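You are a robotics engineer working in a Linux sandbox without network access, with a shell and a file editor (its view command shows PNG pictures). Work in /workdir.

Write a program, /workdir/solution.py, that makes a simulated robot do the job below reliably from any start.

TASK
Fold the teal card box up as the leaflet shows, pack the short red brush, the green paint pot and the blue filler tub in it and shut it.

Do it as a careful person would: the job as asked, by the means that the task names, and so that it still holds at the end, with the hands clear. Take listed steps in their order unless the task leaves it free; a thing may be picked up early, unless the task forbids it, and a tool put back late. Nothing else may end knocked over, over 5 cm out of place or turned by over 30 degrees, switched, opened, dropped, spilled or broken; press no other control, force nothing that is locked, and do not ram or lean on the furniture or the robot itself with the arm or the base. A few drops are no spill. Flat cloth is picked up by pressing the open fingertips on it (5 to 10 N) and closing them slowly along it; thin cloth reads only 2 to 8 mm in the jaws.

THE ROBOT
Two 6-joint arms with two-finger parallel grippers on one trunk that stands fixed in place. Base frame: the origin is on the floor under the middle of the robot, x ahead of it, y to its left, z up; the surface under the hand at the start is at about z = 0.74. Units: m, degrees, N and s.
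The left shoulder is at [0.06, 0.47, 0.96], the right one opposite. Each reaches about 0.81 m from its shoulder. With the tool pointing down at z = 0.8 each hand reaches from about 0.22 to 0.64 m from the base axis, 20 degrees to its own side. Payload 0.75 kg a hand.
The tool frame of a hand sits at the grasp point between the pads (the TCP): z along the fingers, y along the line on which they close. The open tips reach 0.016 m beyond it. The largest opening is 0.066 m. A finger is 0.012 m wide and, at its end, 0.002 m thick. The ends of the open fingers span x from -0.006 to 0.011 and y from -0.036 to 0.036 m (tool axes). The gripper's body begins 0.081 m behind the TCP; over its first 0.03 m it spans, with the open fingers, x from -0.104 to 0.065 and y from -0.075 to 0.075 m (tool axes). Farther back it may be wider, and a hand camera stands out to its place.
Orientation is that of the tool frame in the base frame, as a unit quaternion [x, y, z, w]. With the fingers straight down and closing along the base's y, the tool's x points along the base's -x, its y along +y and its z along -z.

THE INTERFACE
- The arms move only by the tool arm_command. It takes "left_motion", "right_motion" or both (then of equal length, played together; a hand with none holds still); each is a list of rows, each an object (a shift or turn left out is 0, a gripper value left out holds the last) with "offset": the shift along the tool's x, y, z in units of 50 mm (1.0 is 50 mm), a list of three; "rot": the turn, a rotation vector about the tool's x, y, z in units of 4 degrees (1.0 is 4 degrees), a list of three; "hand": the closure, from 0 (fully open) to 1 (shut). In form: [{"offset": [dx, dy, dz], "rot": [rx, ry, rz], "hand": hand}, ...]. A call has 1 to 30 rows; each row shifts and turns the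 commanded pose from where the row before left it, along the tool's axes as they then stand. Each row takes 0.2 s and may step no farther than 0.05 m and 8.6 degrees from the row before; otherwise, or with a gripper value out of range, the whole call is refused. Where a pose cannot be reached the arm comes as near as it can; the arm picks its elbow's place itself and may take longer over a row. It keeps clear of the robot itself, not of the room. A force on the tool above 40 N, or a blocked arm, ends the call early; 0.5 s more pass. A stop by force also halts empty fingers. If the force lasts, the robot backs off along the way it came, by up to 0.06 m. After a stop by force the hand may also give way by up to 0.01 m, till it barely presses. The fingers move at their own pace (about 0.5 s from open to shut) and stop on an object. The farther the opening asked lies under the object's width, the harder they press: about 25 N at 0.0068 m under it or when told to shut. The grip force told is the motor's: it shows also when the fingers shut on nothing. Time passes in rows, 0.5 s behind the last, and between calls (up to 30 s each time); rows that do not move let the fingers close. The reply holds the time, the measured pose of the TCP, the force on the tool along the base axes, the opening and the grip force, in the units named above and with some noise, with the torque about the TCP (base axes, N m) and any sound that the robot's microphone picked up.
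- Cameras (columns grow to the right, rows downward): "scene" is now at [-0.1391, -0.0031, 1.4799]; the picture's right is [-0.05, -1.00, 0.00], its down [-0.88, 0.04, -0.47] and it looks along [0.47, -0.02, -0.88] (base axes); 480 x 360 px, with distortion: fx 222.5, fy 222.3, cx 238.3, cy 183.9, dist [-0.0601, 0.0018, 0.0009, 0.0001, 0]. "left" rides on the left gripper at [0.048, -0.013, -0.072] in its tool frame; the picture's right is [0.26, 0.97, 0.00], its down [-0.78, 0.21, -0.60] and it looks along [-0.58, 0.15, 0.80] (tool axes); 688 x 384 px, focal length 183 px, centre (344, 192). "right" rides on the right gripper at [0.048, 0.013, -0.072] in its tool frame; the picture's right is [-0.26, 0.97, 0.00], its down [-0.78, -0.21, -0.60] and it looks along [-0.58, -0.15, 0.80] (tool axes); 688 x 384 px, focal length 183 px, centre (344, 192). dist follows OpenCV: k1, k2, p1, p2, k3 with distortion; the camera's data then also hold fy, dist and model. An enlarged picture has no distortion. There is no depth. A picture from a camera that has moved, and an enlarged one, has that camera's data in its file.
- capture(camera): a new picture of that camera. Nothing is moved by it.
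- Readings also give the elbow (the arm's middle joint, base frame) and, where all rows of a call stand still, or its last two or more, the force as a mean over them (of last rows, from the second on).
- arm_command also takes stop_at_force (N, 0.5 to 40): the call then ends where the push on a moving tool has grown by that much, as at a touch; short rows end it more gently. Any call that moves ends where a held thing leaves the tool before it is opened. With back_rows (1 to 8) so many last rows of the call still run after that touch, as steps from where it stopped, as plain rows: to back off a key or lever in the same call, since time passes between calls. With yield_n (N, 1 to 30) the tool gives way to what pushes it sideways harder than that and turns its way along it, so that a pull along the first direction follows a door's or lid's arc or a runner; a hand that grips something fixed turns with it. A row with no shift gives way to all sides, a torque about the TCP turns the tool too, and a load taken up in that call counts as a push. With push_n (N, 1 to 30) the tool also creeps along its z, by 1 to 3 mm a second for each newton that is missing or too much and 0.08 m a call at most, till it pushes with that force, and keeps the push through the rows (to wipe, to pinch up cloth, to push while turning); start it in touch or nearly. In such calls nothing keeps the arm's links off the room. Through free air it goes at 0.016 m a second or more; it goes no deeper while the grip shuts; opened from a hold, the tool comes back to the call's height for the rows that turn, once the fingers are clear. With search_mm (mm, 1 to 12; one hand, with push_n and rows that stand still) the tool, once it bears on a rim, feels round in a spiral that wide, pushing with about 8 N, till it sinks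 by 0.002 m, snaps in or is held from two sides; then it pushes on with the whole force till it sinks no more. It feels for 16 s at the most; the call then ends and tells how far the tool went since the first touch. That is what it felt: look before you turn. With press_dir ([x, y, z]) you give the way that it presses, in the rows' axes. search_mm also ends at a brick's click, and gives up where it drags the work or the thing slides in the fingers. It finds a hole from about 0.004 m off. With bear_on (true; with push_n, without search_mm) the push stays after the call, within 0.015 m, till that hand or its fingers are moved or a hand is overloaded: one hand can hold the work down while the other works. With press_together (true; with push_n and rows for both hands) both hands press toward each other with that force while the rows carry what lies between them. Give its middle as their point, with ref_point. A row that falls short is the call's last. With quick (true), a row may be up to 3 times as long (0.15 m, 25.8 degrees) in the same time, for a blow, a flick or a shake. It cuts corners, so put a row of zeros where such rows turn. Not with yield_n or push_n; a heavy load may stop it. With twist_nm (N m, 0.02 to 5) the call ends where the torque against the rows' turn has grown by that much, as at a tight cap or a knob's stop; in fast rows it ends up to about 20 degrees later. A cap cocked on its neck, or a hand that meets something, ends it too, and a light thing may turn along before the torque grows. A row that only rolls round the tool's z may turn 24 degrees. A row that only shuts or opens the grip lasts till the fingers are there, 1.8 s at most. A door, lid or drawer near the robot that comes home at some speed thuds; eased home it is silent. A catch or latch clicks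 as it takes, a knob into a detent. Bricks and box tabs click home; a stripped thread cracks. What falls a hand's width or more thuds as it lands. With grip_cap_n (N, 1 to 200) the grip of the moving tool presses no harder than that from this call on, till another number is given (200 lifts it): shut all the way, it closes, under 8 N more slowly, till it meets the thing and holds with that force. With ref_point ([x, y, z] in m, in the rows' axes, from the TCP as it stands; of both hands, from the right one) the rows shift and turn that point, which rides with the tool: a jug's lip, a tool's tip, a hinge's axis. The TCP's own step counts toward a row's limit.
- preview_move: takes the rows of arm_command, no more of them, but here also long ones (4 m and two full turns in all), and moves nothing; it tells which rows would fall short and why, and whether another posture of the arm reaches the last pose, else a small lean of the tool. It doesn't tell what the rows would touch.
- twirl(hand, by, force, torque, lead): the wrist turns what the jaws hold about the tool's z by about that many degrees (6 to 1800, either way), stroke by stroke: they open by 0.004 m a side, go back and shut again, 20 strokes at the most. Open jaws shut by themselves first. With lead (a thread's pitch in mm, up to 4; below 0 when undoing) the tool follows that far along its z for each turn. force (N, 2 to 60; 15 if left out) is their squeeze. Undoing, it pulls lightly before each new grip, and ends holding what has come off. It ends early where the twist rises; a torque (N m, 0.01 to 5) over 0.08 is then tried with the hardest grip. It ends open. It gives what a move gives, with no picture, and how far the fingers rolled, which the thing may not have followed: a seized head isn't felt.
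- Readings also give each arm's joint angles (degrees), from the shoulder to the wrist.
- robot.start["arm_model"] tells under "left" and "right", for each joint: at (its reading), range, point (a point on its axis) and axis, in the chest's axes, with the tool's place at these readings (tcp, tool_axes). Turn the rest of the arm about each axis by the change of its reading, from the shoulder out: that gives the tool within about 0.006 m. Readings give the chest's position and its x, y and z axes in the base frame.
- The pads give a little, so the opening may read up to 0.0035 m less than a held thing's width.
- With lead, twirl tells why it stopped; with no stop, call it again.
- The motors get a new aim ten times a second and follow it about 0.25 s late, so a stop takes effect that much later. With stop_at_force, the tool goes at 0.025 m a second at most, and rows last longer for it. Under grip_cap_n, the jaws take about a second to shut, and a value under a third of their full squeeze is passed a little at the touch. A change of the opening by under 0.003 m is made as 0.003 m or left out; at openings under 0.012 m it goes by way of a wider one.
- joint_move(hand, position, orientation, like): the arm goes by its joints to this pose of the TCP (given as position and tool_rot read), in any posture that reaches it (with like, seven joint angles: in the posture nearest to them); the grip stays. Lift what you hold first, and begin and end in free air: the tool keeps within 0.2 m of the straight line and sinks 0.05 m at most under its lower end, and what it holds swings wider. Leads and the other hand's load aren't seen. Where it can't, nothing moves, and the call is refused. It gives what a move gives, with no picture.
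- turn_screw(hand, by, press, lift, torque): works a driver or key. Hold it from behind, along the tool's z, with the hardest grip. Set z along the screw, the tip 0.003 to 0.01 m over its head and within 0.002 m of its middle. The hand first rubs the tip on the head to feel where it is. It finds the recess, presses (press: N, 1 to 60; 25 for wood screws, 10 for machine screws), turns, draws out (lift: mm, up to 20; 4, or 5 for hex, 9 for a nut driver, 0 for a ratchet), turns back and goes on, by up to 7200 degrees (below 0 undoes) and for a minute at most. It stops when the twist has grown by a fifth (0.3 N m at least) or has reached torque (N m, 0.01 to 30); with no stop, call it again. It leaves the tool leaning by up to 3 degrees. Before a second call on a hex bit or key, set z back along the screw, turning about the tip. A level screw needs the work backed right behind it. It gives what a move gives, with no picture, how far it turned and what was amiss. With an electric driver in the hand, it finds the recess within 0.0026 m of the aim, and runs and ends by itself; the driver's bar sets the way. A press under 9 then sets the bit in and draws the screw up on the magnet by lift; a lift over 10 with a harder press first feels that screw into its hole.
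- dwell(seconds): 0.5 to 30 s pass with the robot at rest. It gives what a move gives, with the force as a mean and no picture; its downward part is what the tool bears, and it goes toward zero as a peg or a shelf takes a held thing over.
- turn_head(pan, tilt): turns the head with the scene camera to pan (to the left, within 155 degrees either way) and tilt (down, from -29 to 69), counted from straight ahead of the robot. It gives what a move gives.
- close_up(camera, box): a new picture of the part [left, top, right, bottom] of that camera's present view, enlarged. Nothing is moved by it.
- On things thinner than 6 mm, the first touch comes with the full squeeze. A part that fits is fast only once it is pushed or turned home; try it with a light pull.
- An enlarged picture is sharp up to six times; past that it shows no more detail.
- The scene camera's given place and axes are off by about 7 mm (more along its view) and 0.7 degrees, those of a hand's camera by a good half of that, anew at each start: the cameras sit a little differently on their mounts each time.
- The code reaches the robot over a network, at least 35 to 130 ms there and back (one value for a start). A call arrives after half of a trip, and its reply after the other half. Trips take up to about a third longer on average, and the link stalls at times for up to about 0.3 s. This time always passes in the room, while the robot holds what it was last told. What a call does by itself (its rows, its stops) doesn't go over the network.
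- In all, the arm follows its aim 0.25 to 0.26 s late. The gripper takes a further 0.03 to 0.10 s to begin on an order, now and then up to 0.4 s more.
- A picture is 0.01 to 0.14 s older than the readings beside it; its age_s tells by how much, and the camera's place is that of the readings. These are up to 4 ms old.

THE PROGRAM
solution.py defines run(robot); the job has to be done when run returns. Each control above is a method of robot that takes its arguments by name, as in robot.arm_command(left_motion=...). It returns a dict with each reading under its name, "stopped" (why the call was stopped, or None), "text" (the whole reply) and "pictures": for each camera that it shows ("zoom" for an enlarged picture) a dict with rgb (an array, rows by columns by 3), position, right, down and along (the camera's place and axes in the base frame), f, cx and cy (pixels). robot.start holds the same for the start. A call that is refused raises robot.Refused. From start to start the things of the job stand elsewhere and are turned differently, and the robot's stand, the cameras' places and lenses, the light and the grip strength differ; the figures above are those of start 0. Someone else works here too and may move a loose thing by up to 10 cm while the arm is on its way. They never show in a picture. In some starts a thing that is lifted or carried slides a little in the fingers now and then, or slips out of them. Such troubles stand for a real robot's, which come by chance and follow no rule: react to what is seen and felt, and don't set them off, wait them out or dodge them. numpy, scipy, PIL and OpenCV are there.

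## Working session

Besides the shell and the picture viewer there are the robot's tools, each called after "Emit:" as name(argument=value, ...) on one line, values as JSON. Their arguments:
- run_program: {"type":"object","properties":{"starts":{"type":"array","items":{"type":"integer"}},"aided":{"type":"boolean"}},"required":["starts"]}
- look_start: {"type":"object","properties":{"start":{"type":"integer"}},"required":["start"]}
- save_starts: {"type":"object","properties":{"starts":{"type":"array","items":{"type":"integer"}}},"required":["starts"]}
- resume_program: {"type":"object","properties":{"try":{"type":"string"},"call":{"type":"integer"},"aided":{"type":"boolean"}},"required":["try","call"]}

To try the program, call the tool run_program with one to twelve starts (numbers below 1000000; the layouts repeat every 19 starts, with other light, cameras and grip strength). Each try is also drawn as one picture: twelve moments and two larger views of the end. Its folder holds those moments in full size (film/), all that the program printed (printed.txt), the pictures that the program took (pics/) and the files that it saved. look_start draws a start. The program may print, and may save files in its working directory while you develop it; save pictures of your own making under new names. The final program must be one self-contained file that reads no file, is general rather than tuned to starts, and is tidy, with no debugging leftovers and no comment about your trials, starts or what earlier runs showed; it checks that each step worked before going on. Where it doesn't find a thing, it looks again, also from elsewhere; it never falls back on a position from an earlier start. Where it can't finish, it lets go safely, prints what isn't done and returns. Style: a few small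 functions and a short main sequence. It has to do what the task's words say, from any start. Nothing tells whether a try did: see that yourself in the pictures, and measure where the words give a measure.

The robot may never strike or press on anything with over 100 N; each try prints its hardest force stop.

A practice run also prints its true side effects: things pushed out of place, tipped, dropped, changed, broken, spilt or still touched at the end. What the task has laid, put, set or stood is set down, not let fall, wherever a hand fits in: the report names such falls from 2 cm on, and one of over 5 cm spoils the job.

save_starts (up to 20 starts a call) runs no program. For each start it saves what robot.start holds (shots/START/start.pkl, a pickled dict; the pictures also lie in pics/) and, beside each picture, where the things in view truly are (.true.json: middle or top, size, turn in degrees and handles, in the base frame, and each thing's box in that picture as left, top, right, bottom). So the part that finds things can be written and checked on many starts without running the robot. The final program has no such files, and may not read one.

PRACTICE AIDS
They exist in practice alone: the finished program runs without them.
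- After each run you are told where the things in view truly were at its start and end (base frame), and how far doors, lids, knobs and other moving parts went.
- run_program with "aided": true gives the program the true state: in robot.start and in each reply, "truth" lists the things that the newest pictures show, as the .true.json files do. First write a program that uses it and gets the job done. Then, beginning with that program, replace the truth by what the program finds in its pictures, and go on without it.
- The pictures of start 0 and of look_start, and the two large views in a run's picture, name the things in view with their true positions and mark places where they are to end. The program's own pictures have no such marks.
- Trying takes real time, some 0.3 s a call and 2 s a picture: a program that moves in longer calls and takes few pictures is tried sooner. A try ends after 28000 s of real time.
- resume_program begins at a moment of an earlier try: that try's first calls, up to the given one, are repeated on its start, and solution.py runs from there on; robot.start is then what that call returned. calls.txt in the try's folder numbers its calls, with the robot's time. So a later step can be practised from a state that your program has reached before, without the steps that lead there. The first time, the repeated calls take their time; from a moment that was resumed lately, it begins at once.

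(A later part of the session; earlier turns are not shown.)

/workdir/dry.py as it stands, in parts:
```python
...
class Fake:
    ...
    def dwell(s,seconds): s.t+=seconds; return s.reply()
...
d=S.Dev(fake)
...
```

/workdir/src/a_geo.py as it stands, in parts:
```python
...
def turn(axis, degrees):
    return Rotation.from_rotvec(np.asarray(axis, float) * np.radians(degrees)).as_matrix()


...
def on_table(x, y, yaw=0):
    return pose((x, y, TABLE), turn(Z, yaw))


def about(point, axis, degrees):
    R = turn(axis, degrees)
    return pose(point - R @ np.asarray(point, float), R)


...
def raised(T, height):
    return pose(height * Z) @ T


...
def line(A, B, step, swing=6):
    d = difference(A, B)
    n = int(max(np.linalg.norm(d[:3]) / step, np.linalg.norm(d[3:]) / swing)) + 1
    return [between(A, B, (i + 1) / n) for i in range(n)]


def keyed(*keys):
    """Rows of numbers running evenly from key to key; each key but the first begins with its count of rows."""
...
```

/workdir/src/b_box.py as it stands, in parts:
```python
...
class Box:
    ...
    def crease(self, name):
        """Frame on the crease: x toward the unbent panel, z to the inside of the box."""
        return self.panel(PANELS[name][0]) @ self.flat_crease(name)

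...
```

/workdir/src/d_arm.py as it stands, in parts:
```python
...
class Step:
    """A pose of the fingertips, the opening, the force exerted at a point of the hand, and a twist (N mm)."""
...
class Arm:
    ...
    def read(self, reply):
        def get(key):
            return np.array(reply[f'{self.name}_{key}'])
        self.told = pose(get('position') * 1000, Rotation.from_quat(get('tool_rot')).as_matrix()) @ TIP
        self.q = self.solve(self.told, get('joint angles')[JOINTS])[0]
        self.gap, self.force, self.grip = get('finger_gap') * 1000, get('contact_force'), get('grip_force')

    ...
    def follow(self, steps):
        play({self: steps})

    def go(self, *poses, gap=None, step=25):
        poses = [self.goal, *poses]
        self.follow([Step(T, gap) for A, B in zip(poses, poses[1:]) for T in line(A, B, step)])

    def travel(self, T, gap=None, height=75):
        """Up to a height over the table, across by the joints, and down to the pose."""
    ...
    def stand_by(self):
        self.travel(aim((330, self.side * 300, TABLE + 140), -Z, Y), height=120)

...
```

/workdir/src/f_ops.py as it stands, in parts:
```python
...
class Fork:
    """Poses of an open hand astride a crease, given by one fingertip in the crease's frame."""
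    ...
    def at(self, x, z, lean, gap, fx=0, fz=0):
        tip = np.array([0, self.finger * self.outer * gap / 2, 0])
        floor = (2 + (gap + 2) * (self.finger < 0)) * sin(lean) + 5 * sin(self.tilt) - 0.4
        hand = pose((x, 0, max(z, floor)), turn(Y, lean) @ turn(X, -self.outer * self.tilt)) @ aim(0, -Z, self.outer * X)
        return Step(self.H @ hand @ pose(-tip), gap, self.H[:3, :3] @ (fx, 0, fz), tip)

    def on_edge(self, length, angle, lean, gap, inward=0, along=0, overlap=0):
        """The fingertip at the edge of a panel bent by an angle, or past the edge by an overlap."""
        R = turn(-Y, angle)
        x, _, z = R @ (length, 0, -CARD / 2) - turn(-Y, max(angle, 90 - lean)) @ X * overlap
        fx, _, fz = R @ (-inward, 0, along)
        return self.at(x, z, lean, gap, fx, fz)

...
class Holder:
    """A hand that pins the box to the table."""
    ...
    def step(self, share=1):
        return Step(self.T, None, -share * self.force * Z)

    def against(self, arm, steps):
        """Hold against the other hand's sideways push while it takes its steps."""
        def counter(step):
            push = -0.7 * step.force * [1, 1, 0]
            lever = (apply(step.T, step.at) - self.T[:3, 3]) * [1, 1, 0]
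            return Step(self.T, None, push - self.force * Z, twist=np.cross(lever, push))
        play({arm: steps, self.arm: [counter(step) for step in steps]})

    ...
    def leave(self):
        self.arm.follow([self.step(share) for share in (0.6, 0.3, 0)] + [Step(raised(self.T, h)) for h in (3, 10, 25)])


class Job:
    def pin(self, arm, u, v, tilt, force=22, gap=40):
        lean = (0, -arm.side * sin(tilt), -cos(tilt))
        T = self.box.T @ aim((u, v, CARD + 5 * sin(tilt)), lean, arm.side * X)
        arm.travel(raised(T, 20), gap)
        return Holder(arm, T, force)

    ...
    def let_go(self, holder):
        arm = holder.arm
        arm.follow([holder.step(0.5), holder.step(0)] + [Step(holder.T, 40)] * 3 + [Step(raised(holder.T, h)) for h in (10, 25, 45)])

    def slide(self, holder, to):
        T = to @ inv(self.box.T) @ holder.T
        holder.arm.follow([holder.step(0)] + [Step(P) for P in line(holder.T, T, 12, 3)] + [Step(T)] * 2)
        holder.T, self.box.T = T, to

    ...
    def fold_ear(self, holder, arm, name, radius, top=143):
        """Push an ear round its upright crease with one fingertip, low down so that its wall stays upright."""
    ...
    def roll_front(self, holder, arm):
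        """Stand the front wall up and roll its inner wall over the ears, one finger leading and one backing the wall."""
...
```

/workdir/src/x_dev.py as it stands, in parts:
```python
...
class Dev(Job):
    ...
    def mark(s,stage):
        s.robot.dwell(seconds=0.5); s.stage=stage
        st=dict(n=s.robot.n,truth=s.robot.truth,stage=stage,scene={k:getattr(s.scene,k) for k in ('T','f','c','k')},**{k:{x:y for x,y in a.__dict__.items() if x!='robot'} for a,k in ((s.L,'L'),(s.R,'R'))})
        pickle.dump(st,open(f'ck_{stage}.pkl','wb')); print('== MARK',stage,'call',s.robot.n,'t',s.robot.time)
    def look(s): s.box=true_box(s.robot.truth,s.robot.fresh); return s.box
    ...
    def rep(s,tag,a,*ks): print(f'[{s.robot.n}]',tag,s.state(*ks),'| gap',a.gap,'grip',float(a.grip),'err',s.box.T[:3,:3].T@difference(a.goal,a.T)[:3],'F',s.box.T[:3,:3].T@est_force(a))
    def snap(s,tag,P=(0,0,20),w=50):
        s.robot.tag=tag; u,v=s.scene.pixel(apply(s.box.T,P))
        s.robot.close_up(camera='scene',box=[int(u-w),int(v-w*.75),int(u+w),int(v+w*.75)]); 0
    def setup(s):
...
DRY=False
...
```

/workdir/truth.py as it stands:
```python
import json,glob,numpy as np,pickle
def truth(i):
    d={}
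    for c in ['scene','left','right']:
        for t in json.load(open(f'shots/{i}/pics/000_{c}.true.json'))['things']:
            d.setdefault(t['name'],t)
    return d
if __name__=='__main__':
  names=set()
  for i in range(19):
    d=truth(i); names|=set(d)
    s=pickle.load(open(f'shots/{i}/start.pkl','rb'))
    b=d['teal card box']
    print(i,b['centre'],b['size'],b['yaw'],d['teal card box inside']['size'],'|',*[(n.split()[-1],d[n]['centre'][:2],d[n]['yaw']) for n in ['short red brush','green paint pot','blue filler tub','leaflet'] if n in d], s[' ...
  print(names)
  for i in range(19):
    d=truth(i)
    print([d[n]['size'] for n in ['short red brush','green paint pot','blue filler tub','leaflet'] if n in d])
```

```bash
cd /workdir && cat src/f_ops.py
```

```text
# ---------------------------------------------------------------- hand movements

class Fork:
    """Poses of an open hand astride a crease, given by one fingertip in the crease's frame."""

    def __init__(self, H, camera, tilt=0, finger=1):
        self.H, self.tilt, self.finger = H, tilt, finger
        self.outer = np.sign(H[:3, 1] @ camera)

    def at(self, x, z, lean, gap, fx=0, fz=0):
        tip = np.array([0, self.finger * self.outer * gap / 2, 0])
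        floor = (2 + (gap + 2) * (self.finger < 0)) * sin(lean) + 5 * sin(self.tilt) - 0.4
        hand = pose((x, 0, max(z, floor)), turn(Y, lean) @ turn(X, -self.outer * self.tilt)) @ aim(0, -Z, self.outer * X)
        return Step(self.H @ hand @ pose(-tip), gap, self.H[:3, :3] @ (fx, 0, fz), tip)

    def on_edge(self, length, angle, lean, gap, inward=0, along=0, overlap=0):
        """The fingertip at the edge of a panel bent by an angle, or past the edge by an overlap."""
        R = turn(-Y, angle)
        x, _, z = R @ (length, 0, -CARD / 2) - turn(-Y, max(angle, 90 - lean)) @ X * overlap
        fx, _, fz = R @ (-inward, 0, along)
        return self.at(x, z, lean, gap, fx, fz)

    def angle_of(self, arm):
        x, _, z = apply(inv(self.H) @ arm.T, (0, self.finger * self.outer * arm.gap / 2, 0))
        return heading((x, z)) + np.degrees(CARD / 2 / np.hypot(x, z))


class Holder:
    """A hand that pins the box to the table."""

    def __init__(self, arm, T, force):
        self.arm, self.T, self.force = arm, T, force
        arm.follow([Step(P) for P in line(arm.goal, T, 5)] + [self.step(share) for share in np.linspace(0, 1, 5)])

    def step(self, share=1):
        return Step(self.T, None, -share * self.force * Z)

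    def against(self, arm, steps):
        """Hold against the other hand's sideways push while it takes its steps."""
        def counter(step):
            push = -0.7 * step.force * [1, 1, 0]
            lever = (apply(step.T, step.at) - self.T[:3, 3]) * [1, 1, 0]
            return Step(self.T, None, push - self.force * Z, twist=np.cross(lever, push))
        play({arm: steps, self.arm: [counter(step) for step in steps]})

    def drag(self, shift):
        path = line(self.T, pose(shift) @ self.T, 10)
        self.T, pull = path[-1], 0.45 * self.force * unit(shift)
        self.arm.follow([Step(T, None, pull - self.force * Z) for T in path + path[-1:] * 2] + [self.step()] * 2)

    def leave(self):
        self.arm.follow([self.step(share) for share in (0.6, 0.3, 0)] + [Step(raised(self.T, h)) for h in (3, 10, 25)])


class Job:
    def pin(self, arm, u, v, tilt, force=22, gap=40):
        lean = (0, -arm.side * sin(tilt), -cos(tilt))
        T = self.box.T @ aim((u, v, CARD + 5 * sin(tilt)), lean, arm.side * X)
        arm.travel(raised(T, 20), gap)
        return Holder(arm, T, force)

    def grip_front(self, arm):
        T = self.box.T @ aim((0, 83.2, 20), -Z, Y)
        arm.travel(raised(T, 42), 40)
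        arm.follow([Step(P) for P in line(arm.goal, T, 10)] + [Step(T, 0)] * 3)
        return Holder(arm, T, 8)

    def let_go(self, holder):
        arm = holder.arm
        arm.follow([holder.step(0.5), holder.step(0)] + [Step(holder.T, 40)] * 3 + [Step(raised(holder.T, h)) for h in (10, 25, 45)])

    def slide(self, holder, to):
        T = to @ inv(self.box.T) @ holder.T
        holder.arm.follow([holder.step(0)] + [Step(P) for P in line(holder.T, T, 12, 3)] + [Step(T)] * 2)
        holder.T, self.box.T = T, to

    def break_in(self, holder, arm, fork, name, length, push, top=32, lean=8, gap=62):
        """Lift a flat panel a little by friction: the fingertip pushes on its edge and carries it up."""
        clear = length + 5
        arm.travel(fork.at(clear, 25, lean, gap).T, gap)
        arm.follow([fork.at(clear, z, lean, gap, 0, -down) for z, down in keyed((20, 0), (4, 4, 0), (1, 0, 1), (2, 0, 3))])
        holder.against(arm, [fork.at(x, 0, lean, gap, -inward, -down) for x, inward, down in
                             keyed((clear, 0, 3), (4, length, 5, 3), (4, length, push, 1))])
        self.rep('touch', arm, name)  #dev
        lift = 250 / length
        holder.against(arm, [fork.on_edge(length, angle, lean, gap, push * inward, lift * along) for angle, inward, along in
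                             keyed((2, 1, 0.6), (5, 16, 1, 1), (4, top, 0.9, 0.6), (5, top, 0.9, 0.6))])
        self.rep('up', arm, name)  #dev
        holder.against(arm, [fork.on_edge(r, top, lean, gap, push * inward) for r, inward in
                             keyed((length, 0.5), (2, length + 2, 0), (2, clear / cos(top) + 2, 0))])
        self.rep('off', arm, name)  #dev

    def get_under(self, holder, arm, fork, length, lean, gap, push):
        """Bring the fingertip down beside a panel that stands a little off the table, and push it under the edge."""
        arm.go(fork.at(length + 7, 6, lean, gap).T, gap=gap, step=8)
        holder.against(arm, [fork.at(x, 0, lean, gap, -inward, -down) for x, inward, down in
                             keyed((length + 7, 0, 1), (2, length + 6, 0, 2), (4, length - 3, push, 1))])

    def sweep(self, holder, arm, fork, name, length, top, overlap=12, lean=20, hold=10):
        """Fold a panel over with a fingertip behind it, and hold it there while the crease sets."""
        self.get_under(holder, arm, fork, length, 8, 60, 6)
        self.rep('under', arm, name)  #dev
        path = keyed((12, 8, 60, 7, 2, 6), (4, 30, 8, 60, 4, 4, overlap), (4, 55, 10, 50, 2, 4, overlap),
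                     (5, 85, 14, 36, 0, 4.5, overlap), (10, top, lean, 24, 0, 6, overlap))
        holder.against(arm, [fork.on_edge(length, *key) for key in path])
        self.rep(f'top {fork.angle_of(arm):.0f}', arm, name)  #dev
        more = np.clip(top - fork.angle_of(arm), -8, 15)
        holder.against(arm, [fork.on_edge(length, top + more, lean, 24, 0, 6, overlap)] * 2)
        self.rep(f'top {fork.angle_of(arm):.0f}', arm, name)  #dev
        self.snap('top')  #dev
        self.robot.dwell(seconds=hold)
        self.rep('held', arm, name)  #dev
        holder.against(arm, [fork.on_edge(length, a, lean, 24, 0, along, overlap) for a, along in keyed((top, 5), (7, 0.55 * top, 0))])
        self.rep('rest', arm, name)  #dev
        self.box.angle[name] = 0.665 * (top - 11)

    def stand_up(self, holder, arm, name, length, hold, lean=25):
        """Raise a wall by the far edge of the panels that hang on it, pushing lightly so that they stay straight."""
        fork, lift = Fork(self.box.crease(name), -X), 250 / length
        self.break_in(holder, arm, fork, name, length, 8)
        self.get_under(holder, arm, fork, length + 2, lean, 62, 3)
        self.rep('under', arm)  #dev
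        rows = int(length / 25) + 2
        for keys in (((3, 3, 1, 3), (rows, 25, 3, lift, 4), (rows, 50, 1.5, 0.7 * lift, 7)), ((50, 1.5, 0.7 * lift, 7), (rows + 3, 90, 0, lift, 24))):
            holder.against(arm, [fork.on_edge(length, angle, lean, 62, *rest) for angle, *rest in keyed(*keys)])
            self.rep('stand', arm)  #dev
        self.snap('stand', (0, 0, 60), 80)  #dev
        self.robot.dwell(seconds=hold)
        self.rep('held', arm)  #dev
        holder.against(arm, [fork.on_edge(length, angle, lean, 62, 0, along, overlap) for angle, along, overlap in
                             keyed((90, lift, 24), (rows + 2, 38, 0, 10))] + [fork.on_edge(length + 18, 38, lean, 62)])
        self.rep('rest', arm)  #dev
        self.box.angle[name] = 48

    def carry_by_wall(self, arm, name, camera, to):
        """Take the box by a standing wall and slide it to a place."""
        fork = Fork(self.box.crease(name), camera)
        x, _, z = turn(-Y, self.box.angle[name]) @ X * 28
        grip = fork.at(x, z, 0, 0).T
        arm.travel(raised(grip, 35), 30)
        arm.follow([Step(T) for T in line(arm.goal, grip, 12)] + [Step(grip, 0)] * 3)
        self.rep('gripped', arm, name)  #dev
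        grip = to @ inv(self.box.T) @ grip
        arm.follow([Step(T) for T in line(arm.goal, grip, 12, 3)] + [Step(grip)] * 2 + [Step(grip, 24)] * 3)
        arm.go(raised(grip, 45))
        self.box.T = to

    def fold_ear(self, holder, arm, name, radius, top=143):
        """Push an ear round its upright crease with one fingertip, low down so that its wall stays upright."""
        fork = Fork(self.box.crease(PANELS[name][0]), arm.side * Y, 15)
        hinge = apply(self.box.crease(name), (0, 0, 0)) * [1, 1, 0] + (TABLE + 11) * Z
        inward, forward = -fork.H[:3, 0], self.box.crease(name)[:3, 0]
        hand = fork.at(0, 0, 4, 0).T[:3, :3]
        finger = np.array([(a * (5 + 0.3 * s), b * fork.outer * (2 + 0.38 * s), -s)
                           for a in (1, -1) for b in (0, 1) for s in (0, 28)]) @ hand.T

        def behind(angle, gap, clear, force):
            along, normal = forward * cos(angle) + inward * sin(angle), inward * cos(angle) - forward * sin(angle)
            tip = hinge + min(radius, radius + 0.47 * angle) * along - normal * ((finger @ normal).max() + CARD / 2 + clear)
            at = fork.outer * gap / 2 * Y
            return Step(pose(tip, hand) @ pose(-at), gap, force * normal, at)
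        arm.travel(behind(-55, 62, 2, 0).T, 62)
        arm.follow([behind(*key) for key in keyed((-55, 62, 2, 0), (5, -10, 62, 0, 0.5), (6, 40, 44, 0, 1.2))])
        self.rep('40', arm, name, PANELS[name][0])  #dev
        arm.follow([behind(*key) for key in keyed((40, 44, 0, 1.2), (6, 90, 30, 0, 1), (7, top, 24, 0, 1.5))])
        self.rep('top', arm, name, PANELS[name][0])  #dev
        self.snap('ear')  #dev
        self.robot.dwell(seconds=7)
        self.rep('held', arm, name, PANELS[name][0])  #dev
        arm.follow([behind(*key) for key in keyed((top, 24, 0, 1), (7, 75, 24, 3, 0))])
        arm.go(raised(arm.goal, 45))
        self.rep('rest', arm, name, PANELS[name][0])  #dev
        self.box.angle[name] = 0.665 * (top - 11)

    def roll_front(self, holder, arm):
        """Stand the front wall up and roll its inner wall over the ears, one finger leading and one backing the wall."""
        fork = Fork(self.box.crease('front wall'), -X, finger=-1)

        def behind(r, angle, gap, force):
            R = turn(-Y, angle)
            (x, _, z), (fx, _, fz) = R @ (r, 0, -CARD / 2 - 2), R @ Z * force
            return fork.at(x, z, 20, gap, fx, fz)

        def rolled(bend, lean, force):
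            R = turn(-Y, 90 + bend)
            x, _, z = 45.3 * Z + turn(-Y, min(bend / 2, 70)) @ Z * 6.7 + R @ (36, 0, -CARD / 2 - 2 * max(cos(bend), 0))
            gap = (2 - x) / cos(lean) if bend >= 90 else 60 - bend * 0.2
            fx, _, fz = R @ Z * force
            return fork.at(x, z, lean, gap, fx * (bend < 90), fz)
        arm.go(raised(arm.goal, 30), fork.at(88, 115, 20, 30).T, fork.at(88, 56, 20, 30).T, gap=30)
        holder.against(arm, [behind(*key) for key in keyed((92, 38, 30, 0), (4, 88, 55, 40, 0.5), (7, 88, 90, 60, 2.5))])
        self.rep('upright', arm)  #dev
        self.snap('upright')  #dev
        for keys in (((0, 20, 4), (7, 45, 20, 6)), ((45, 20, 6), (7, 90, 20, 5)), ((90, 20, 5), (7, 130, 12, 5)), ((130, 12, 5), (6, 155, 3, 4)), ((155, 3, 4), (4, 178, 0, 0))):
            holder.against(arm, [rolled(*key) for key in keyed(*keys)[1:]])
            self.rep(f'roll {keys[1][1]}', arm, *FRONT)  #dev
            self.snap('roll', (0, 70, 20))  #dev
        T = self.box.T @ aim((0, 83.5, 14), -Z, Y)
        for _ in range(3):
            arm.follow([Step(T, 0)] * 6)
            self.rep('squeezed', arm, *FRONT)  #dev
        for down in (10, 20, 28):
            arm.follow([Step(T, 0, -down * Z)] * 6)
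            self.rep(f'down {down}', arm, *FRONT)  #dev
        for cap in (14, 8):
            self.robot.arm_command(left_motion=[{'hand': 1}] * 6, grip_cap_n=cap)
            self.rep(f'cap {cap}', arm, *FRONT)  #dev
        arm.follow([Step(T, 0)] * 3)
        self.robot.arm_command(left_motion=[{'hand': 1}] * 2, grip_cap_n=200)
        self.box.angle.update({'front wall': 90, 'wall top': 90, 'inner wall': 90})


FRONT = ('front wall', 'wall top', 'inner wall', 'far front ear', 'near front ear', 'far side', 'near side')
```

```bash
cd /workdir && cat src/x_dev.py exp/common.py exp/f8.py exp/f6.py mk o v
```

```text
# ================= dev helpers
import pickle, base64, zlib
np.set_printoptions(precision=1,suppress=True,linewidth=200)
OUT=[]
def print(*a): OUT.append(' '.join(f'{x:.1f}' if isinstance(x,float) else str(x) for x in a)+'\n')
class Rec:
    def __init__(s,robot): s.r=robot; s.start=robot.start; s.Refused=robot.Refused; s.log=[]; s.truth={t['name']:t for t in robot.start.get('truth',[])}; s.fresh=list(s.truth); s.n=0; s.tag=''; s.time=0
    def __getattr__(s,f):
        def g(**k):
            r=getattr(s.r,f)(**k); s.n+=1; s.time=r.get('time_s',s.time)
            if r.get('truth'): s.truth.update({t['name']:t for t in r['truth']}); s.fresh=[t['name'] for t in r['truth']]
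            d={a:b for a,b in r.items() if a!='pictures'}; d['pictures']={c:{a:b for a,b in p.items() if a!='rgb'} for c,p in r.get('pictures',{}).items()}; d['tag']=s.tag
            s.log.append((s.n,f,k,d))
            if r.get('stopped'): print('STOPPED',s.n,r['stopped'])
            extra=[l for l in r.get('text','').split('\n') if l and not l.startswith(('left_','right_','time_s','chest','head pan')) and 'joints allow' not in l and 'stops so far' not in l]
            if extra and f not in('capture','close_up'): print('TEXT',s.n,' '.join(extra)[:300])
            return r
        return g
TRUE={n:'teal card box '+n.replace('far','left').replace('near','right').replace('wing','lid wing').replace('flap','lid flap') for n in list(PANELS)[1:]}
SHORT=dict(zip(list(PANELS)[1:],'F T I B L FL fS fF fB fW nS nF nB nW'.split()))
MARKS={'side':((86.5,0),(109.1,0)),'front ear':((109.8,83.4),(109,112)),'back ear':((109.8,-83),(109,-108.5)),'wing':((81.8,-213.3),(99.3,-216)),'front wall':((0,86.6),(0,109.5)),'wall top':((0,131.8),(0,135.3)),'inner wall':((0,138.5),(0,160.7)),'back wall':((0,-86.5),(0,-109.1)),'lid':((0,-131.4),(0,-213))}
def true_box(truth,fresh=None,flat=True):
    b=Box(np.eye(4)); P=[[0,0,1.4]]; Q=[truth['teal card box']['centre']]
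    for n,t in TRUE.items():
        if t in truth: b.angle[n]=truth[t]['now']
    for n,t in TRUE.items():
        m=MARKS.get(n.replace('far ','').replace('near ',''))
        if m and t in (fresh or truth) and all(TRUE[p] in (fresh or truth) for p in [PANELS[n][0]] if p!='base'):
            for (u,v),key in zip(m,('pivot','centre')): P.append(apply(b.panel(n),(u*(-1 if 'near' in n else 1),v,1.4))); Q.append(truth[t][key])
    P,Q=np.array(P),np.array(Q)*1000
    if len(P)<4:
        t=truth['teal card box']; b.T=on_table(Q[0,0],Q[0,1],t['yaw']+180); return b
    U,_,V=np.linalg.svd((Q-Q.mean(0)).T@(P-P.mean(0))); R=U@np.diag([1,1,np.linalg.det(U@V)])@V
    b.T=pose(Q.mean(0)-R@P.mean(0),R)
    if flat: b.T=on_table(b.T[0,3],b.T[1,3],heading(R[:,0]))
    return b
def est_force(a):
    qc=a.solve(a.command,a.q)[0]; sag,play=a.slack(a.q); F,p,ax=a.chain(a.q); w=1/(play*STIFFNESS)
    return np.linalg.lstsq(np.cross(ax,F[:3,3]-p)/1000*w[:,None],STIFFNESS*(qc+sag-a.q-play*a.lead)*w,rcond=None)[0]
class Dev(Job):
    def __init__(s,robot):
        s.robot=Rec(robot)
        if RESUME:
            st=pickle.loads(zlib.decompress(base64.b64decode(RESUME))); s.robot.n=st['n']; s.robot.truth={**st['truth'],**s.robot.truth}; s.stage=st['stage']
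            s.L,s.R=Arm.__new__(Arm),Arm.__new__(Arm)
            for a,k in ((s.L,'L'),(s.R,'R')): a.__dict__.update(st[k]); a.robot=s.robot
            s.scene=Picture.__new__(Picture); s.scene.__dict__.update(st['scene']); s.look()
        else: s.L=Arm(s.robot,'left'); s.R=Arm(s.robot,'right'); s.stage=None
    def mark(s,stage):
        s.robot.dwell(seconds=0.5); s.stage=stage
        st=dict(n=s.robot.n,truth=s.robot.truth,stage=stage,scene={k:getattr(s.scene,k) for k in ('T','f','c','k')},**{k:{x:y for x,y in a.__dict__.items() if x!='robot'} for a,k in ((s.L,'L'),(s.R,'R'))})
        pickle.dump(st,open(f'ck_{stage}.pkl','wb')); print('== MARK',stage,'call',s.robot.n,'t',s.robot.time)
    def look(s): s.box=true_box(s.robot.truth,s.robot.fresh); return s.box
    def state(s,*ks):
        b=true_box(s.robot.truth,s.robot.fresh,False)
        return f"box {b.T[:3,3]-[0,0,TABLE]} {rotvec(b.T[:3,:3])} "+' '.join(f"{SHORT[n]}={a:.0f}"+('' if TRUE[n] in s.robot.fresh else '?') for n,a in b.angle.items() if (n in ks if ks else abs(a)>1))
    def rep(s,tag,a,*ks): print(f'[{s.robot.n}]',tag,s.state(*ks),'| gap',a.gap,'grip',float(a.grip),'err',s.box.T[:3,:3].T@difference(a.goal,a.T)[:3],'F',s.box.T[:3,:3].T@est_force(a))
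    def snap(s,tag,P=(0,0,20),w=50):
        s.robot.tag=tag; u,v=s.scene.pixel(apply(s.box.T,P))
        s.robot.close_up(camera='scene',box=[int(u-w),int(v-w*.75),int(u+w),int(v+w*.75)]); 0
    def setup(s):
        for a,y in ((s.L,420),(s.R,-480)): a.jump(aim([300,y,950],-Z,Y))
        s.robot.turn_head(pan=0,tilt=58)
        s.scene=Picture(s.robot.capture(camera='scene')['pictures']['scene']); B=s.look().T
        for a,sg in ((s.R,-1),(s.L,1)):
            for i,(p,tilt,yaw) in enumerate([((0,30*sg,60),(0,0),0),((40,30*sg,90),(20,0),70),((0,50*sg,90),(25,-20),-70),((0,20*sg,90),(10,20),0)]):
                T=B@pose(p,turn([-sg*tilt[0],tilt[1],0],1)@turn(Z,yaw)@aim([0,0,0],-Z,Y)[:3,:3])
                a.travel(T,66)
                if i==0 and not DRY: a.find_mount()
                if not DRY: a.calibrate(B)
            print(a.error)
            a.stand_by()
DRY=False
def run(robot):
    d=Dev(robot); robot_=robot
    try: experiment(d)
    except Exception:
        import traceback; print(traceback.format_exc()[-900:])
    finally:
        pickle.dump((d.robot.start,d.robot.log),open('log.pkl','wb'))
        open('out.txt','w').write(''.join(OUT))
def item(d,name): t=d.robot.truth[name]; return np.array(t['centre'][:2])*1000,t['yaw']
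def move_item(d,name,to):
    L=d.L; p,yaw=item(d,name); G=aim((*p,TABLE+10),-Z,Y); P=aim((*to,TABLE+10.5),-Z,Y)
    L.travel(raised(G,45),66); L.go(G,step=12); L.follow([Step(G,0)]*4); d.rep('grip',L,'-')
    L.travel(raised(P,10),height=50); L.go(P,step=4); L.follow([Step(P,66)]*3); L.go(raised(P,60)); print(item(d,name))
def wing(d,h,name,tilt):
    R=d.R
    fork=lambda tilt:Fork(d.look().crease(name)@pose((0,-50*(1 if 'far' in name else -1),0)),-Y,tilt)
    d.break_in(h,R,fork(8),name,36.7,15)
    d.sweep(h,R,fork(tilt),name,36.7,150,10); R.go(raised(R.goal,40))
def back(d,h):
    L,R=d.L,d.R
    for n in ('far back ear','near back ear'): d.look(); d.fold_ear(h,R,n,40)
    d.look(); d.slide(h,on_table(340,85)); d.let_go(h); R.stand_by(); d.snap('ears'); d.rep('slid',L); d.mark('backears')
    d.look(); h=d.pin(L,0,-198,31,gap=58); wing(d,h,"far wing",16); R.stand_by()
    h.force=12; h.drag(on_table(372,85)[:3,3]-d.look().T[:3,3]); h.leave()
    if DRY: d.box.T=on_table(372,85)
    d.look(); h=d.pin(L,13,-198,31,gap=58); wing(d,h,'near wing',8); h.leave(); R.stand_by(); d.rep('wings',L); d.snap('wings',(0,-200,20)); d.mark('wings')
def experiment(d):
    L,R=d.L,d.R
    if DRY: d.setup(); d.box.T=on_table(355,-25,0); d.box.angle.update({'far side':90,'near side':90})
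    d.look(); h=d.pin(R,0,-66,28,20); d.rep('pinned',R)
    for n in ('far front ear','near front ear'): d.look(); d.fold_ear(h,L,n,46); print('offset L',difference(L.goal,L.command))
    d.look(); d.stand_up(h,L,'front wall',97,3); d.rep('broken',L); d.look(); d.mark('front')
    d.roll_front(h,L); L.follow([Step(L.goal,30)]*4); d.rep('open',L); L.follow([Step(L.goal,60)]*3); L.go(raised(L.goal,50)); h.leave(); R.stand_by(); d.snap('end'); d.mark('rolled')
    if d.look().angle['wall top']<80: return
    back(d,d.grip_front(L))
    if DRY:
        h=d.pin(L,13,-178,30,gap=58); fork=Fork(d.look().crease('flap'),-X)
        d.break_in(h,R,fork,'flap',36.5,15); d.sweep(h,R,fork,'flap',36.5,155,10); R.go(raised(R.goal,40)); h.leave()
        h=d.grip_front(L); d.slide(h,on_table(360,20)); d.stand_up(h,R,'back wall',210,6)
def wall(d,name,u,v,hold):
    L,R=d.L,d.R
    d.look(); h=d.pin(L,u,hold,33,gap=58); d.look(); d.rep('pinned',L,'-')
    fork=lambda tilt=8:Fork(d.look().crease(name)@pose((0,v*(1 if 'far' in name else -1),0)),-Y,tilt)
    d.break_in(h,R,fork(),name,45.2,15,58); d.snap('broken'); R.picture()
    d.sweep(h,R,fork(16 if 'far' in name else 8),name,45.2,151); R.picture(); R.go(raised(R.goal,40)); h.leave(); L.stand_by()
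def experiment(d):
    L,R=d.L,d.R
    if DRY: d.setup(); d.box.T=on_table(337,-27,8)
    h=d.pin(R,0,-40,20,12,50); h.drag(on_table(322,-70)[:3,3]-d.look().T[:3,3]); h.leave(); R.stand_by(); d.rep('dragged',R,'-')
    if DRY: d.box.T=on_table(322,-70,8)
    wall(d,'far side',-15,-60,-5); d.look(); d.carry_by_wall(R,'far side',-Y,on_table(380,-70,-6)); R.stand_by()
    wall(d,'near side',25,0,55); d.look(); d.carry_by_wall(R,'near side',-Y,on_table(355,-25,0)); d.mark('sides')
    d.look(); h=d.pin(R,0,-66,28,20); d.rep('pinned',R)
    for n in ('far front ear','near front ear'): d.look(); d.fold_ear(h,L,n,46)
    d.break_in(h,L,Fork(d.look().crease('front wall'),-X),'front wall',97,8,75); d.rep('broken',L); d.look(); d.mark('front')
    d.roll_front(h,L); L.follow([Step(L.goal,30)]*4); d.rep('open',L); L.follow([Step(L.goal,60)]*3); L.go(raised(L.goal,50)); h.leave(); R.stand_by(); d.snap('end'); d.mark('rolled')
#!/usr/bin/env python3
import sys,glob,base64,zlib,pickle,py_compile
s=''.join(open(f).read() for f in sorted(glob.glob('/workdir/src/*.py')))+open('/workdir/exp/common.py').read()+open(f'/workdir/exp/{sys.argv[1]}.py').read()
r=None
if len(sys.argv)>2:
    f=sorted(glob.glob(f'/workdir/runs/{sys.argv[2]}*/ck_{sys.argv[3]}.pkl'))[-1]; b=open(f,'rb').read(); r=base64.b64encode(zlib.compress(b)).decode(); print(f.split('/')[-2],'call',pickle.loads(b)['n'])
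open('/workdir/solution.py','w').write(s+f'\nRESUME={r!r}\n'); py_compile.compile('/workdir/solution.py',doraise=True)
#!/bin/bash
cat $(ls -d runs/* | tail -1)/out.txt
#!/usr/bin/env python3
# v run cols scale callnumbers/tags...
import sys,glob,os,pickle,cv2,numpy as np
def pictures(run):
    st,log=pickle.load(open(run+'/log.pkl','rb'))
    fs=sorted([f for f in glob.glob(run+'/pics/*.png') if not os.path.basename(f).startswith('000')],key=lambda f:int(os.path.basename(f).split('_')[0]))
    ls=[l for l in log if l[1] in('capture','close_up')]
    return list(zip(ls,fs[len(fs)-len(ls):]))
def find(r): return sorted(glob.glob('runs/*'))[-1] if r=='last' else sorted(glob.glob(f'runs/{r}*'))[-1]
if __name__=='__main__':
    run=find(sys.argv[1]); cols,scale=int(sys.argv[2]),float(sys.argv[3]); sel=sys.argv[4:]; T=[]
    for (n,f,k,d),fn in pictures(run):
        cam='z' if f=='close_up' else k['camera'][0]
        if any(s in(str(n),d['tag'],d['tag']+':'+cam,cam,'all') for s in sel):
            i=cv2.imread(fn); i=cv2.resize(i,None,fx=scale,fy=scale,interpolation=cv2.INTER_AREA)
            for c,w in((0,3),((0,255,255),1)): cv2.putText(i,f"{n} {d['tag']}",(4,16),0,.5,c,w)
            T.append(i)
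    h,w=max(i.shape[0] for i in T),max(i.shape[1] for i in T); T=[np.pad(i,((0,h-i.shape[0]),(0,w-i.shape[1]),(0,0))) for i in T]
    while len(T)%cols: T.append(T[0]*0)
    cv2.imwrite('pics/m.png',np.vstack([np.hstack(T[i:i+cols]) for i in range(0,len(T),cols)])); print(run,len(T))
```

```bash
cd /workdir && for r in 023 025 026 027 028; do echo "=== $r"; grep -E "touch|\] up|off|broken" runs/${r}_start0/out.txt | cut -c1-220; done; cat dry.py | head -80
```

```text
=== 023
[132] touch box [350.2 -23.5   0.1] [ 0.1 -0.  -0.3] F=0 | gap 63.7 grip 3.2 err [-3.  -2.7  0.7] F [  5.1 -12.3 -11.6]
[133] up box [350.4 -23.6  -0.1] [-0.  -0.  -0.4] F=66 | gap 62.8 grip 0.8 err [-5.8 -0.8 -4.2] F [ 0.2 -1.3 -0.2]
[134] off box [350.4 -23.6  -0. ] [-0.   0.  -0.4] F=32 | gap 62.5 grip 0.0 err [-0.5  2.5 -0.7] F [ 1.3 -2.5 -0.6]
[134] broken box [350.4 -23.6  -0. ] [-0.   0.  -0.4] F=32 fS=80 fF=85 fB=-11 nS=80 nF=87 nB=-10 | gap 62.5 grip 0.0 err [-0.5  2.5 -0.7] F [ 1.3 -2.5 -0.6]
[138] upright box [350.8 -24.   -0.1] [-0.   0.  -0.7] F=86 T=6 I=5 fS=80 fF=89 fB=-11 nS=80 nF=89 nB=-10 | gap 59.0 grip 0.0 err [-0.5 -2.2  2.4] F [ 1.5 -4.3 -3.2]
=== 025
offset L [ 7.6 -7.7 16.7 -0.6 -5.5 -5. ]
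offset L [  5.7 -12.2  16.2  -0.9  -5.1  -5.5]
[128] touch box [355.7 -23.6   0.2] [ 0.1  0.  -0.5] F=0 | gap 63.7 grip 4.4 err [-2.6 -2.9  0.9] F [  3.2 -11.   -6.8]
[129] up box [355.8 -23.5   0.1] [ 0.   0.  -0.5] F=8 | gap 61.9 grip 0.1 err [-8.7 -4.7 -4.9] F [ 1.  -2.4 -1.1]
[130] off box [355.8 -23.5   0.1] [ 0.   0.  -0.5] F=8 | gap 61.9 grip 0.0 err [1.6 1.  1.1] F [-0.1 -1.2 -0.8]
[130] broken box [355.8 -23.5   0.1] [ 0.   0.  -0.5] F=8 T=-1 fS=88 fF=88 fB=-41 nS=87 nF=89 nB=-40 | gap 61.9 grip 0.0 err [1.6 1.  1.1] F [-0.1 -1.2 -0.8]
=== 026
offset L [ 7.6 -7.7 16.7 -0.6 -5.5 -5. ]
offset L [  5.7 -12.3  16.2  -0.9  -5.1  -5.5]
[128] touch box [355.7 -23.5   0.2] [ 0.1  0.  -0.5] F=0 | gap 63.7 grip 5.2 err [-1.5 -3.3  0.8] F [  4.3 -12.7  -9.7]
[129] up box [355.7 -23.6   0.1] [ 0.   0.  -0.5] F=21 | gap 62.8 grip 2.7 err [-2.1 -3.9  0.5] F [-1.5 -3.1 -0.5]
[130] off box [355.7 -23.4   0.1] [ 0.1  0.  -0.5] F=4 | gap 61.9 grip 0.0 err [0.  0.6 0.4] F [-0.3  0.5  0.1]
[130] broken box [355.7 -23.4   0.1] [ 0.1  0.  -0.5] F=4 T=-1 fS=88 fF=88 fB=-41 nS=87 nF=89 nB=-40 | gap 61.9 grip 0.0 err [0.  0.6 0.4] F [-0.3  0.5  0.1]
[135] upright box [357.3 -25.4   0. ] [-0.   0.  -1.1] F=52 T=55 I=22 fS=88 fF=88 fB=-41 nS=87 nF=89 nB=-40 | gap 59.2 grip 0.1 err [ 2.9 -1.   1.9] F [-0.9 -2.1 -3.5]
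=== 027
offset L [ 7.6 -7.7 16.7 -0.5 -5.5 -5. ]
offset L [  5.7 -12.2  16.1  -0.9  -5.1  -5.5]
[128] touch box [356.1 -23.2   0.1] [ 0.1  0.1 -0.5] F=0 | gap 63.7 grip 4.6 err [-1.5 -2.9  0.9] F [  4.1 -12.6  -9.3]
[129] up box [356.1 -23.2   0.1] [ 0.   0.  -0.5] F=8 | gap 61.9 grip 0.1 err [-9.9 -7.9 -3.7] F [-0.3 -1.2  0.5]
[130] off box [356.1 -23.2   0.1] [-0.   0.  -0.5] F=8 | gap 61.9 grip 0.0 err [ 1.5  0.9 -0.2] F [ 0.6 -0.9 -1.7]
[130] broken box [356.1 -23.2   0.1] [-0.   0.  -0.5] F=8 T=-1? fS=88 fF=89 fB=-41 nS=87 nF=89 nB=-40 | gap 61.9 grip 0.0 err [ 1.5  0.9 -0.2] F [ 0.6 -0.9 -1.7]
[135] upright box [356.8 -24.   -0. ] [-0.   0.  -0.8] F=62 T=65 I=16 fS=88 fF=89 fB=-41 nS=87 nF=89 nB=-40 | gap 0.0 grip 18.9 err [ 2.6 -6.1  5.8] F [ 1.3 -6.6 -5. ]
[136] upright box [356.9 -23.9   0.1] [ 0.   0.  -0.9] F=32 T=35 I=7 fS=88 fF=89 fB=-41 nS=87 nF=89 nB=-40 | gap 59.8 grip 0.1 err [-3.3 -3.7  1.9] F [ 3.  -4.2 -1.9]
=== 028
offset L [ 7.6 -7.7 16.6 -0.5 -5.5 -5. ]
offset L [  5.7 -12.2  16.1  -0.9  -5.1  -5.5]
[128] touch box [356.  -23.    0.1] [ 0.1  0.  -0.5] F=0 | gap 63.5 grip 4.3 err [-1.2 -2.8  0.8] F [  4.  -11.5  -9.2]
[129] up box [356.  -23.    0.2] [ 0.   0.  -0.5] F=0 | gap 61.7 grip 0.1 err [ -8.6 -13.4   3.1] F [ 2.3 -3.2 -5.3]
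[130] off box [356.  -22.9   0.2] [ 0.   0.  -0.5] F=0 | gap 61.7 grip 0.0 err [-0.   1.1  0.2] F [-0.7  1.   1.2]
[137] broken box [356.  -22.9   0.2] [ 0.1  0.  -0.5] fS=88 fF=88 fB=-41 nS=87 nF=90 nB=-40 | gap 61.7 grip 0.0 err [-0.1  2.4  0.3] F [-0.5 -0.3  0.8]
[140] upright box [356.1 -22.8   0.2] [ 0.1  0.  -0.4] fS=88 fF=88 fB=-41 nS=87 nF=90 nB=-40 | gap 59.8 grip 0.1 err [-2.9 -4.1  0.9] F [-0.8  0.   6.2]
#!/usr/bin/env python3
"""dry.py start [-v]: kinematic run of solution.py with clearance checks per call"""
import sys,pickle,numpy as np
from scipy.spatial import cKDTree
from scipy.spatial.transform import Rotation
import solution as S
from truth import truth
def cube(x,y,s,d=8):
    g=[np.linspace(a,b,max(2,int((b-a)/d)+1)) for a,b in (x,y,s)]; P=np.stack(np.meshgrid(*g,indexing='ij'),-1)
    m=np.ones(P.shape[:3],bool); m[1:-1,1:-1,1:-1]=0; return P[m]*[1,1,-1]
def body(side): return np.vstack([cube((-25,25),(-75,75),(97,125)),cube((15,63),(-25-13*side,25-13*side),(72,115)),cube((-107,0),(-25,25),(122,170)),cube((-30,30),(-35,35),(125,240))])
BODY={1:body(1),-1:body(-1)}
def fingers(gap):
    P=[]
    for s in np.arange(0,97,4.):
        w=min(5+.3*s,25); t=min(2+.38*s,30)
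        for x in np.linspace(-w,w,5):
            for y in (0,t): P+=[(x,gap/2+y,-s),(x,-gap/2-y,-s)]
    return np.array(P)
def box_cloud(box):
    out={}
    for n,(_,_,_,o) in S.PANELS.items():
        o=np.array(o,np.float32); g=np.stack(np.meshgrid(np.arange(o[:,0].min(),o[:,0].max(),5),np.arange(o[:,1].min(),o[:,1].max(),5)),-1).reshape(-1,2)
        g=np.array([p for p in g if S.cv2.pointPolygonTest(o,(float(p[0]),float(p[1])),False)>=0]+[a+(b-a)*t for a,b in zip(o,np.roll(o,1,0)) for t in np.linspace(0,1,20)])
        out[n]=np.c_[g,np.full(len(g),1.4)]
    return out
CLOUD=box_cloud(None)
class Fake:
    Refused=RuntimeError
    def __init__(s,n):
        s.start=pickle.load(open(f'shots/{n}/start.pkl','rb')); s.start['truth']=list(truth(n).values()); s.steps=[]; s.t=0; s.arms={}; s.gap={'left':66,'right':66}; s.n=0
    def reply(s):
        r={'stopped':None,'time_s':s.t,'text':''}
        for n,a in s.arms.items():
            T=a.chain(a.aimed)[0]@S.inv(S.TIP)
            r.update({n+'_position':T[:3,3]/1000,n+'_tool_rot':Rotation.from_matrix(T[:3,:3]).as_quat(),n+'_joint angles':np.insert(a.aimed,2,0),n+'_finger_gap':s.gap[n]/1000,n+'_contact_force':[0,0,0],n+'_grip_force':0})
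        return r
    def arm_command(s,**k):
        s.t+=0.7+0.2*max(len(v) for a,v in k.items() if a.endswith('motion'))
        if s.steps:
            W={}
            def low(k,v,info=''):
                if k not in W or v<W[k][0]: W[k]=(v,info)
            box=DEV[0].box; cl={n:S.apply(box.panel(n),P) for n,P in CLOUD.items()}; names=np.concatenate([[n]*len(P) for n,P in cl.items()]); tree=cKDTree(np.vstack(list(cl.values())))
            for a,T,gap,q in s.steps:
                if gap is not None: s.gap[a.name]=gap
                B=S.apply(T,BODY[a.side]); F=S.apply(T,fingers(s.gap[a.name])); o=s.arms['left' if a.name=='right' else 'right']; O=S.apply(o.goal,np.vstack([BODY[o.side],fingers(s.gap[o.name])])); A=np.vstack([B,F])
                low('hands',cKDTree(O).query(A)[0].min()); low('platform',np.maximum(A[:,0]-175,A[:,2]-833).min()); low('table',B[:,2].min()-740)
                dd,ii=tree.query(B); low('body-box',dd.min(),names[ii[dd.argmin()]])
                low('reach',600-np.linalg.norm(T[:3,3]-216*T[:3,2]-[60,470*a.side,960])); low('J5',min(q[4],126-q[4])); low('J46',175-max(abs(q[3]),abs(q[5]))); low('maxx',600-A[A[:,2]<900,0].max(initial=0))
            lim=dict(hands=30,platform=12,table=15,reach=25,J5=20,J46=8,maxx=60); lim['body-box']=10
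            bad={k:v for k,v in W.items() if v[0]<lim[k] or '-v' in sys.argv}
            import inspect
            if bad: S.print('  !!',a.name,'/'.join(f'{f.function}:{f.lineno}' for f in inspect.stack()[3:7] if f.function not in("follow","against","experiment",'run','<module>')),' '.join(f'{k}={v[0]:.0f}{v[1]}' for k,v in bad.items()),'q',q.round())
        s.steps=[]; return s.reply()
    def joint_move(s,**k): s.t+=2; return s.reply()
    def turn_head(s,**k): return s.reply()
    def dwell(s,seconds): s.t+=seconds; return s.reply()
    def capture(s,camera): return {'pictures':{camera:s.start['pictures'][camera]}}
    def close_up(s,camera,box): return {'pictures':{'zoom':s.start['pictures'][camera]}}
DEV=[]; fake=Fake(int(sys.argv[1])); S.DRY=True; S.RESUME=None
old=S.Arm.command_for
def cf(a,step):
    r=old(a,step); fake.steps.append((a,step.T,step.gap,a.aimed)); return r
S.Arm.command_for=cf
di=S.Dev.__init__
def init(d,robot): di(d,robot); fake.arms={'left':d.L,'right':d.R}; DEV.append(d); d.box=S.true_box(d.robot.truth)
S.Dev.__init__=init; S.Dev.look=lambda d:d.box; S.Dev.rep=lambda *a:None; S.Dev.snap=lambda *a,**k:None; S.Dev.mark=lambda d,st:S.print('== mark',st,'t',fake.t)
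d=S.Dev(fake)
try: S.experiment(d)
except Exception:
    import traceback; S.print(traceback.format_exc()[-700:])
print(''.join(S.OUT),'time',round(fake.t))
```

View /workdir/start0/pics/000_scene.png

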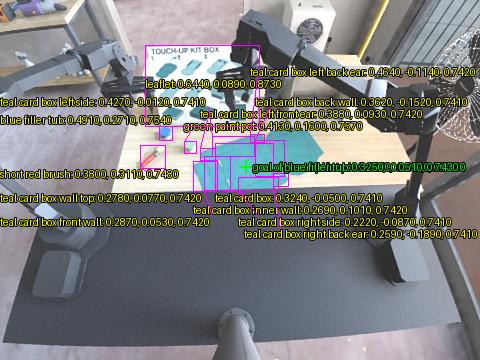

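```bash
cd /workdir && python3 - <<'E'
import re
s=open('src/f_ops.py').read()
a=s.index("    def grip_front(self"); b=s.index("    def let_go(")
s=s[:a]+'''    def grip_wall(self, arm, name, camera, inset=0, radius=26):
        x, _, z = turn(-Y, self.box.angle[name]) @ (radius, 0, inset)
        T = Fork(self.box.crease(name), camera).at(x, z, 0, 0).T
        arm.travel(raised(T, 62 - radius), 34)
        arm.follow([Step(P) for P in line(arm.goal, T, 10)] + [Step(T, 0)] * 3)
        self.rep('gripped', arm, name)  #dev
        return Holder(arm, T, 0)

    def grip_front(self, arm):
        holder = self.grip_wall(arm, 'front wall', -X, 3.3, 20)
        holder.force = 8
        return holder

'''+s[b:]
s=s.replace("arm.follow([holder.step(0.5), holder.step(0)] + [Step(holder.T, 40)] * 3","arm.follow([holder.step(0)] + [Step(holder.T, 30)] * 3")
s=s.replace("arm.follow([Step(P) for P in line(arm.goal, T, 5)] + [self.step(share) for share in np.linspace(0, 1, 5)])","if force:\n            arm.follow([Step(P) for P in line(arm.goal, T, 5)] + [self.step(share) for share in np.linspace(0, 1, 5)])")
a=s.index("    def stand_up(self"); b=s.index("    def fold_ear(")
s=s[:a]+'''    def slip_under(self, grip, arm, fork, length, tipping):
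        """Tip the box by the wall that is gripped, and put a fingertip under the edge that rises."""
        level = self.box.T
        arm.travel(fork.at(length + 14, 3, 40, 62).T, 62)
        self.slide(grip, level @ tipping)
        self.rep('tipped', grip.arm)  #dev
        self.snap('tipped', (0, 60, 20), 70)  #dev
        arm.follow([fork.at(x, 3, 40, 62) for x in np.linspace(length + 14, length - 8, 6)])
        self.slide(grip, level)
        self.rep('under', arm)  #dev
        self.snap('under', (0, 60, 20), 70)  #dev

    def stand_up(self, holder, arm, fork, name, length, hold):
        """Raise a wall by the far edge of the panels that hang on it, pushing lightly so that they stay straight."""
        rows, lift = int(length / 25) + 2, 250 / length
        path = keyed((700 / length, 40, 1, 0.5 * lift, 12), (rows, 25, 40, 0.7 * lift, lift, 12),
                     (rows, 50, 40, 0, 0.7 * lift, 12), (rows + 3, 90, 25, 0, lift, 24))
        for part in (path[:rows + 1], path[rows + 1:2 * rows + 1], path[2 * rows + 1:]):
            holder.against(arm, [fork.on_edge(length, angle, lean, 62, *rest) for angle, lean, *rest in part])
            self.rep('stand', arm)  #dev
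        self.snap('stand', (0, 0, 60), 80)  #dev
        self.robot.dwell(seconds=hold)
        self.rep('held', arm)  #dev
        holder.against(arm, [fork.on_edge(length, angle, 25, 62, 0, along, overlap) for angle, along, overlap in
                             keyed((90, lift, 24), (rows + 2, 38, 0, 10))] + [fork.on_edge(length + 18, 38, 25, 62)])
        self.rep('rest', arm)  #dev
        self.box.angle[name] = 48

    def carry_by_wall(self, arm, name, camera, to):
        grip = self.grip_wall(arm, name, camera)
        self.slide(grip, to)
        self.let_go(grip)

'''+s[b:]
open('src/f_ops.py','w').write(s)
E
cat > exp/f9.py <<'E'
def experiment(d):
    L,R=d.L,d.R
    if DRY: d.setup(); d.box.T=on_table(355,-25,0); d.box.angle.update({'far side':90,'near side':90})
    d.look(); h=d.pin(R,0,-66,28,20); d.rep('pinned',R)
    for n in ('far front ear','near front ear'): d.look(); d.fold_ear(h,L,n,46)
    h.leave(); d.look(); fork=Fork(d.box.crease('front wall'),-X); L.travel(fork.at(111,40,40,62).T,62)
    g=d.grip_wall(R,'near side',-Y); d.slip_under(g,L,fork,97,about((100,0,0),Y,9)); d.let_go(g); d.rep('let go',L)
    h=d.pin(R,0,-66,28,20); d.rep('pinned',L)
    d.stand_up(h,L,fork,'front wall',97,3); d.rep('broken',L); d.look(); d.mark('front')
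    if d.box.angle['front wall']<30: return
    d.roll_front(h,L); L.follow([Step(L.goal,30)]*4); d.rep('open',L); L.follow([Step(L.goal,60)]*3); L.go(raised(L.goal,50)); h.leave(); R.stand_by(); d.snap('end'); d.mark('rolled')
E
./mk f9 && ./dry.py 0 | cut -c1-200; ./mk f9 024 sides
```

```text
  !! right travel:375/setup:748 J5=20 q [ 47.  18. 117.  42.  20.  60.]
  !! right travel:375/setup:748 J5=20 q [48. 44. 68. 18. 83. 23.]
[0. 0. 0. 0. 0. 0. 0. 0. 0. 0. 0. 0.]
[0. 0. 0. 0. 0. 0. 0. 0. 0. 0. 0. 0.]
  !! left fold_ear:632 hands=14 q [ 48.  47.  74.  17.  51. -51.]
  !! left fold_ear:637 hands=14 q [ 45.  42.  86.  19.  46. -57.]
  !! left fold_ear:632 hands=14 q [ 57.  38.  93.   8.  34. -40.]
  !! left fold_ear:637 hands=14 q [ 54.  33. 104.  12.  29. -46.]
== mark front t 131.1
== mark rolled t 174.5
 time 175
024_start0 call 109
```

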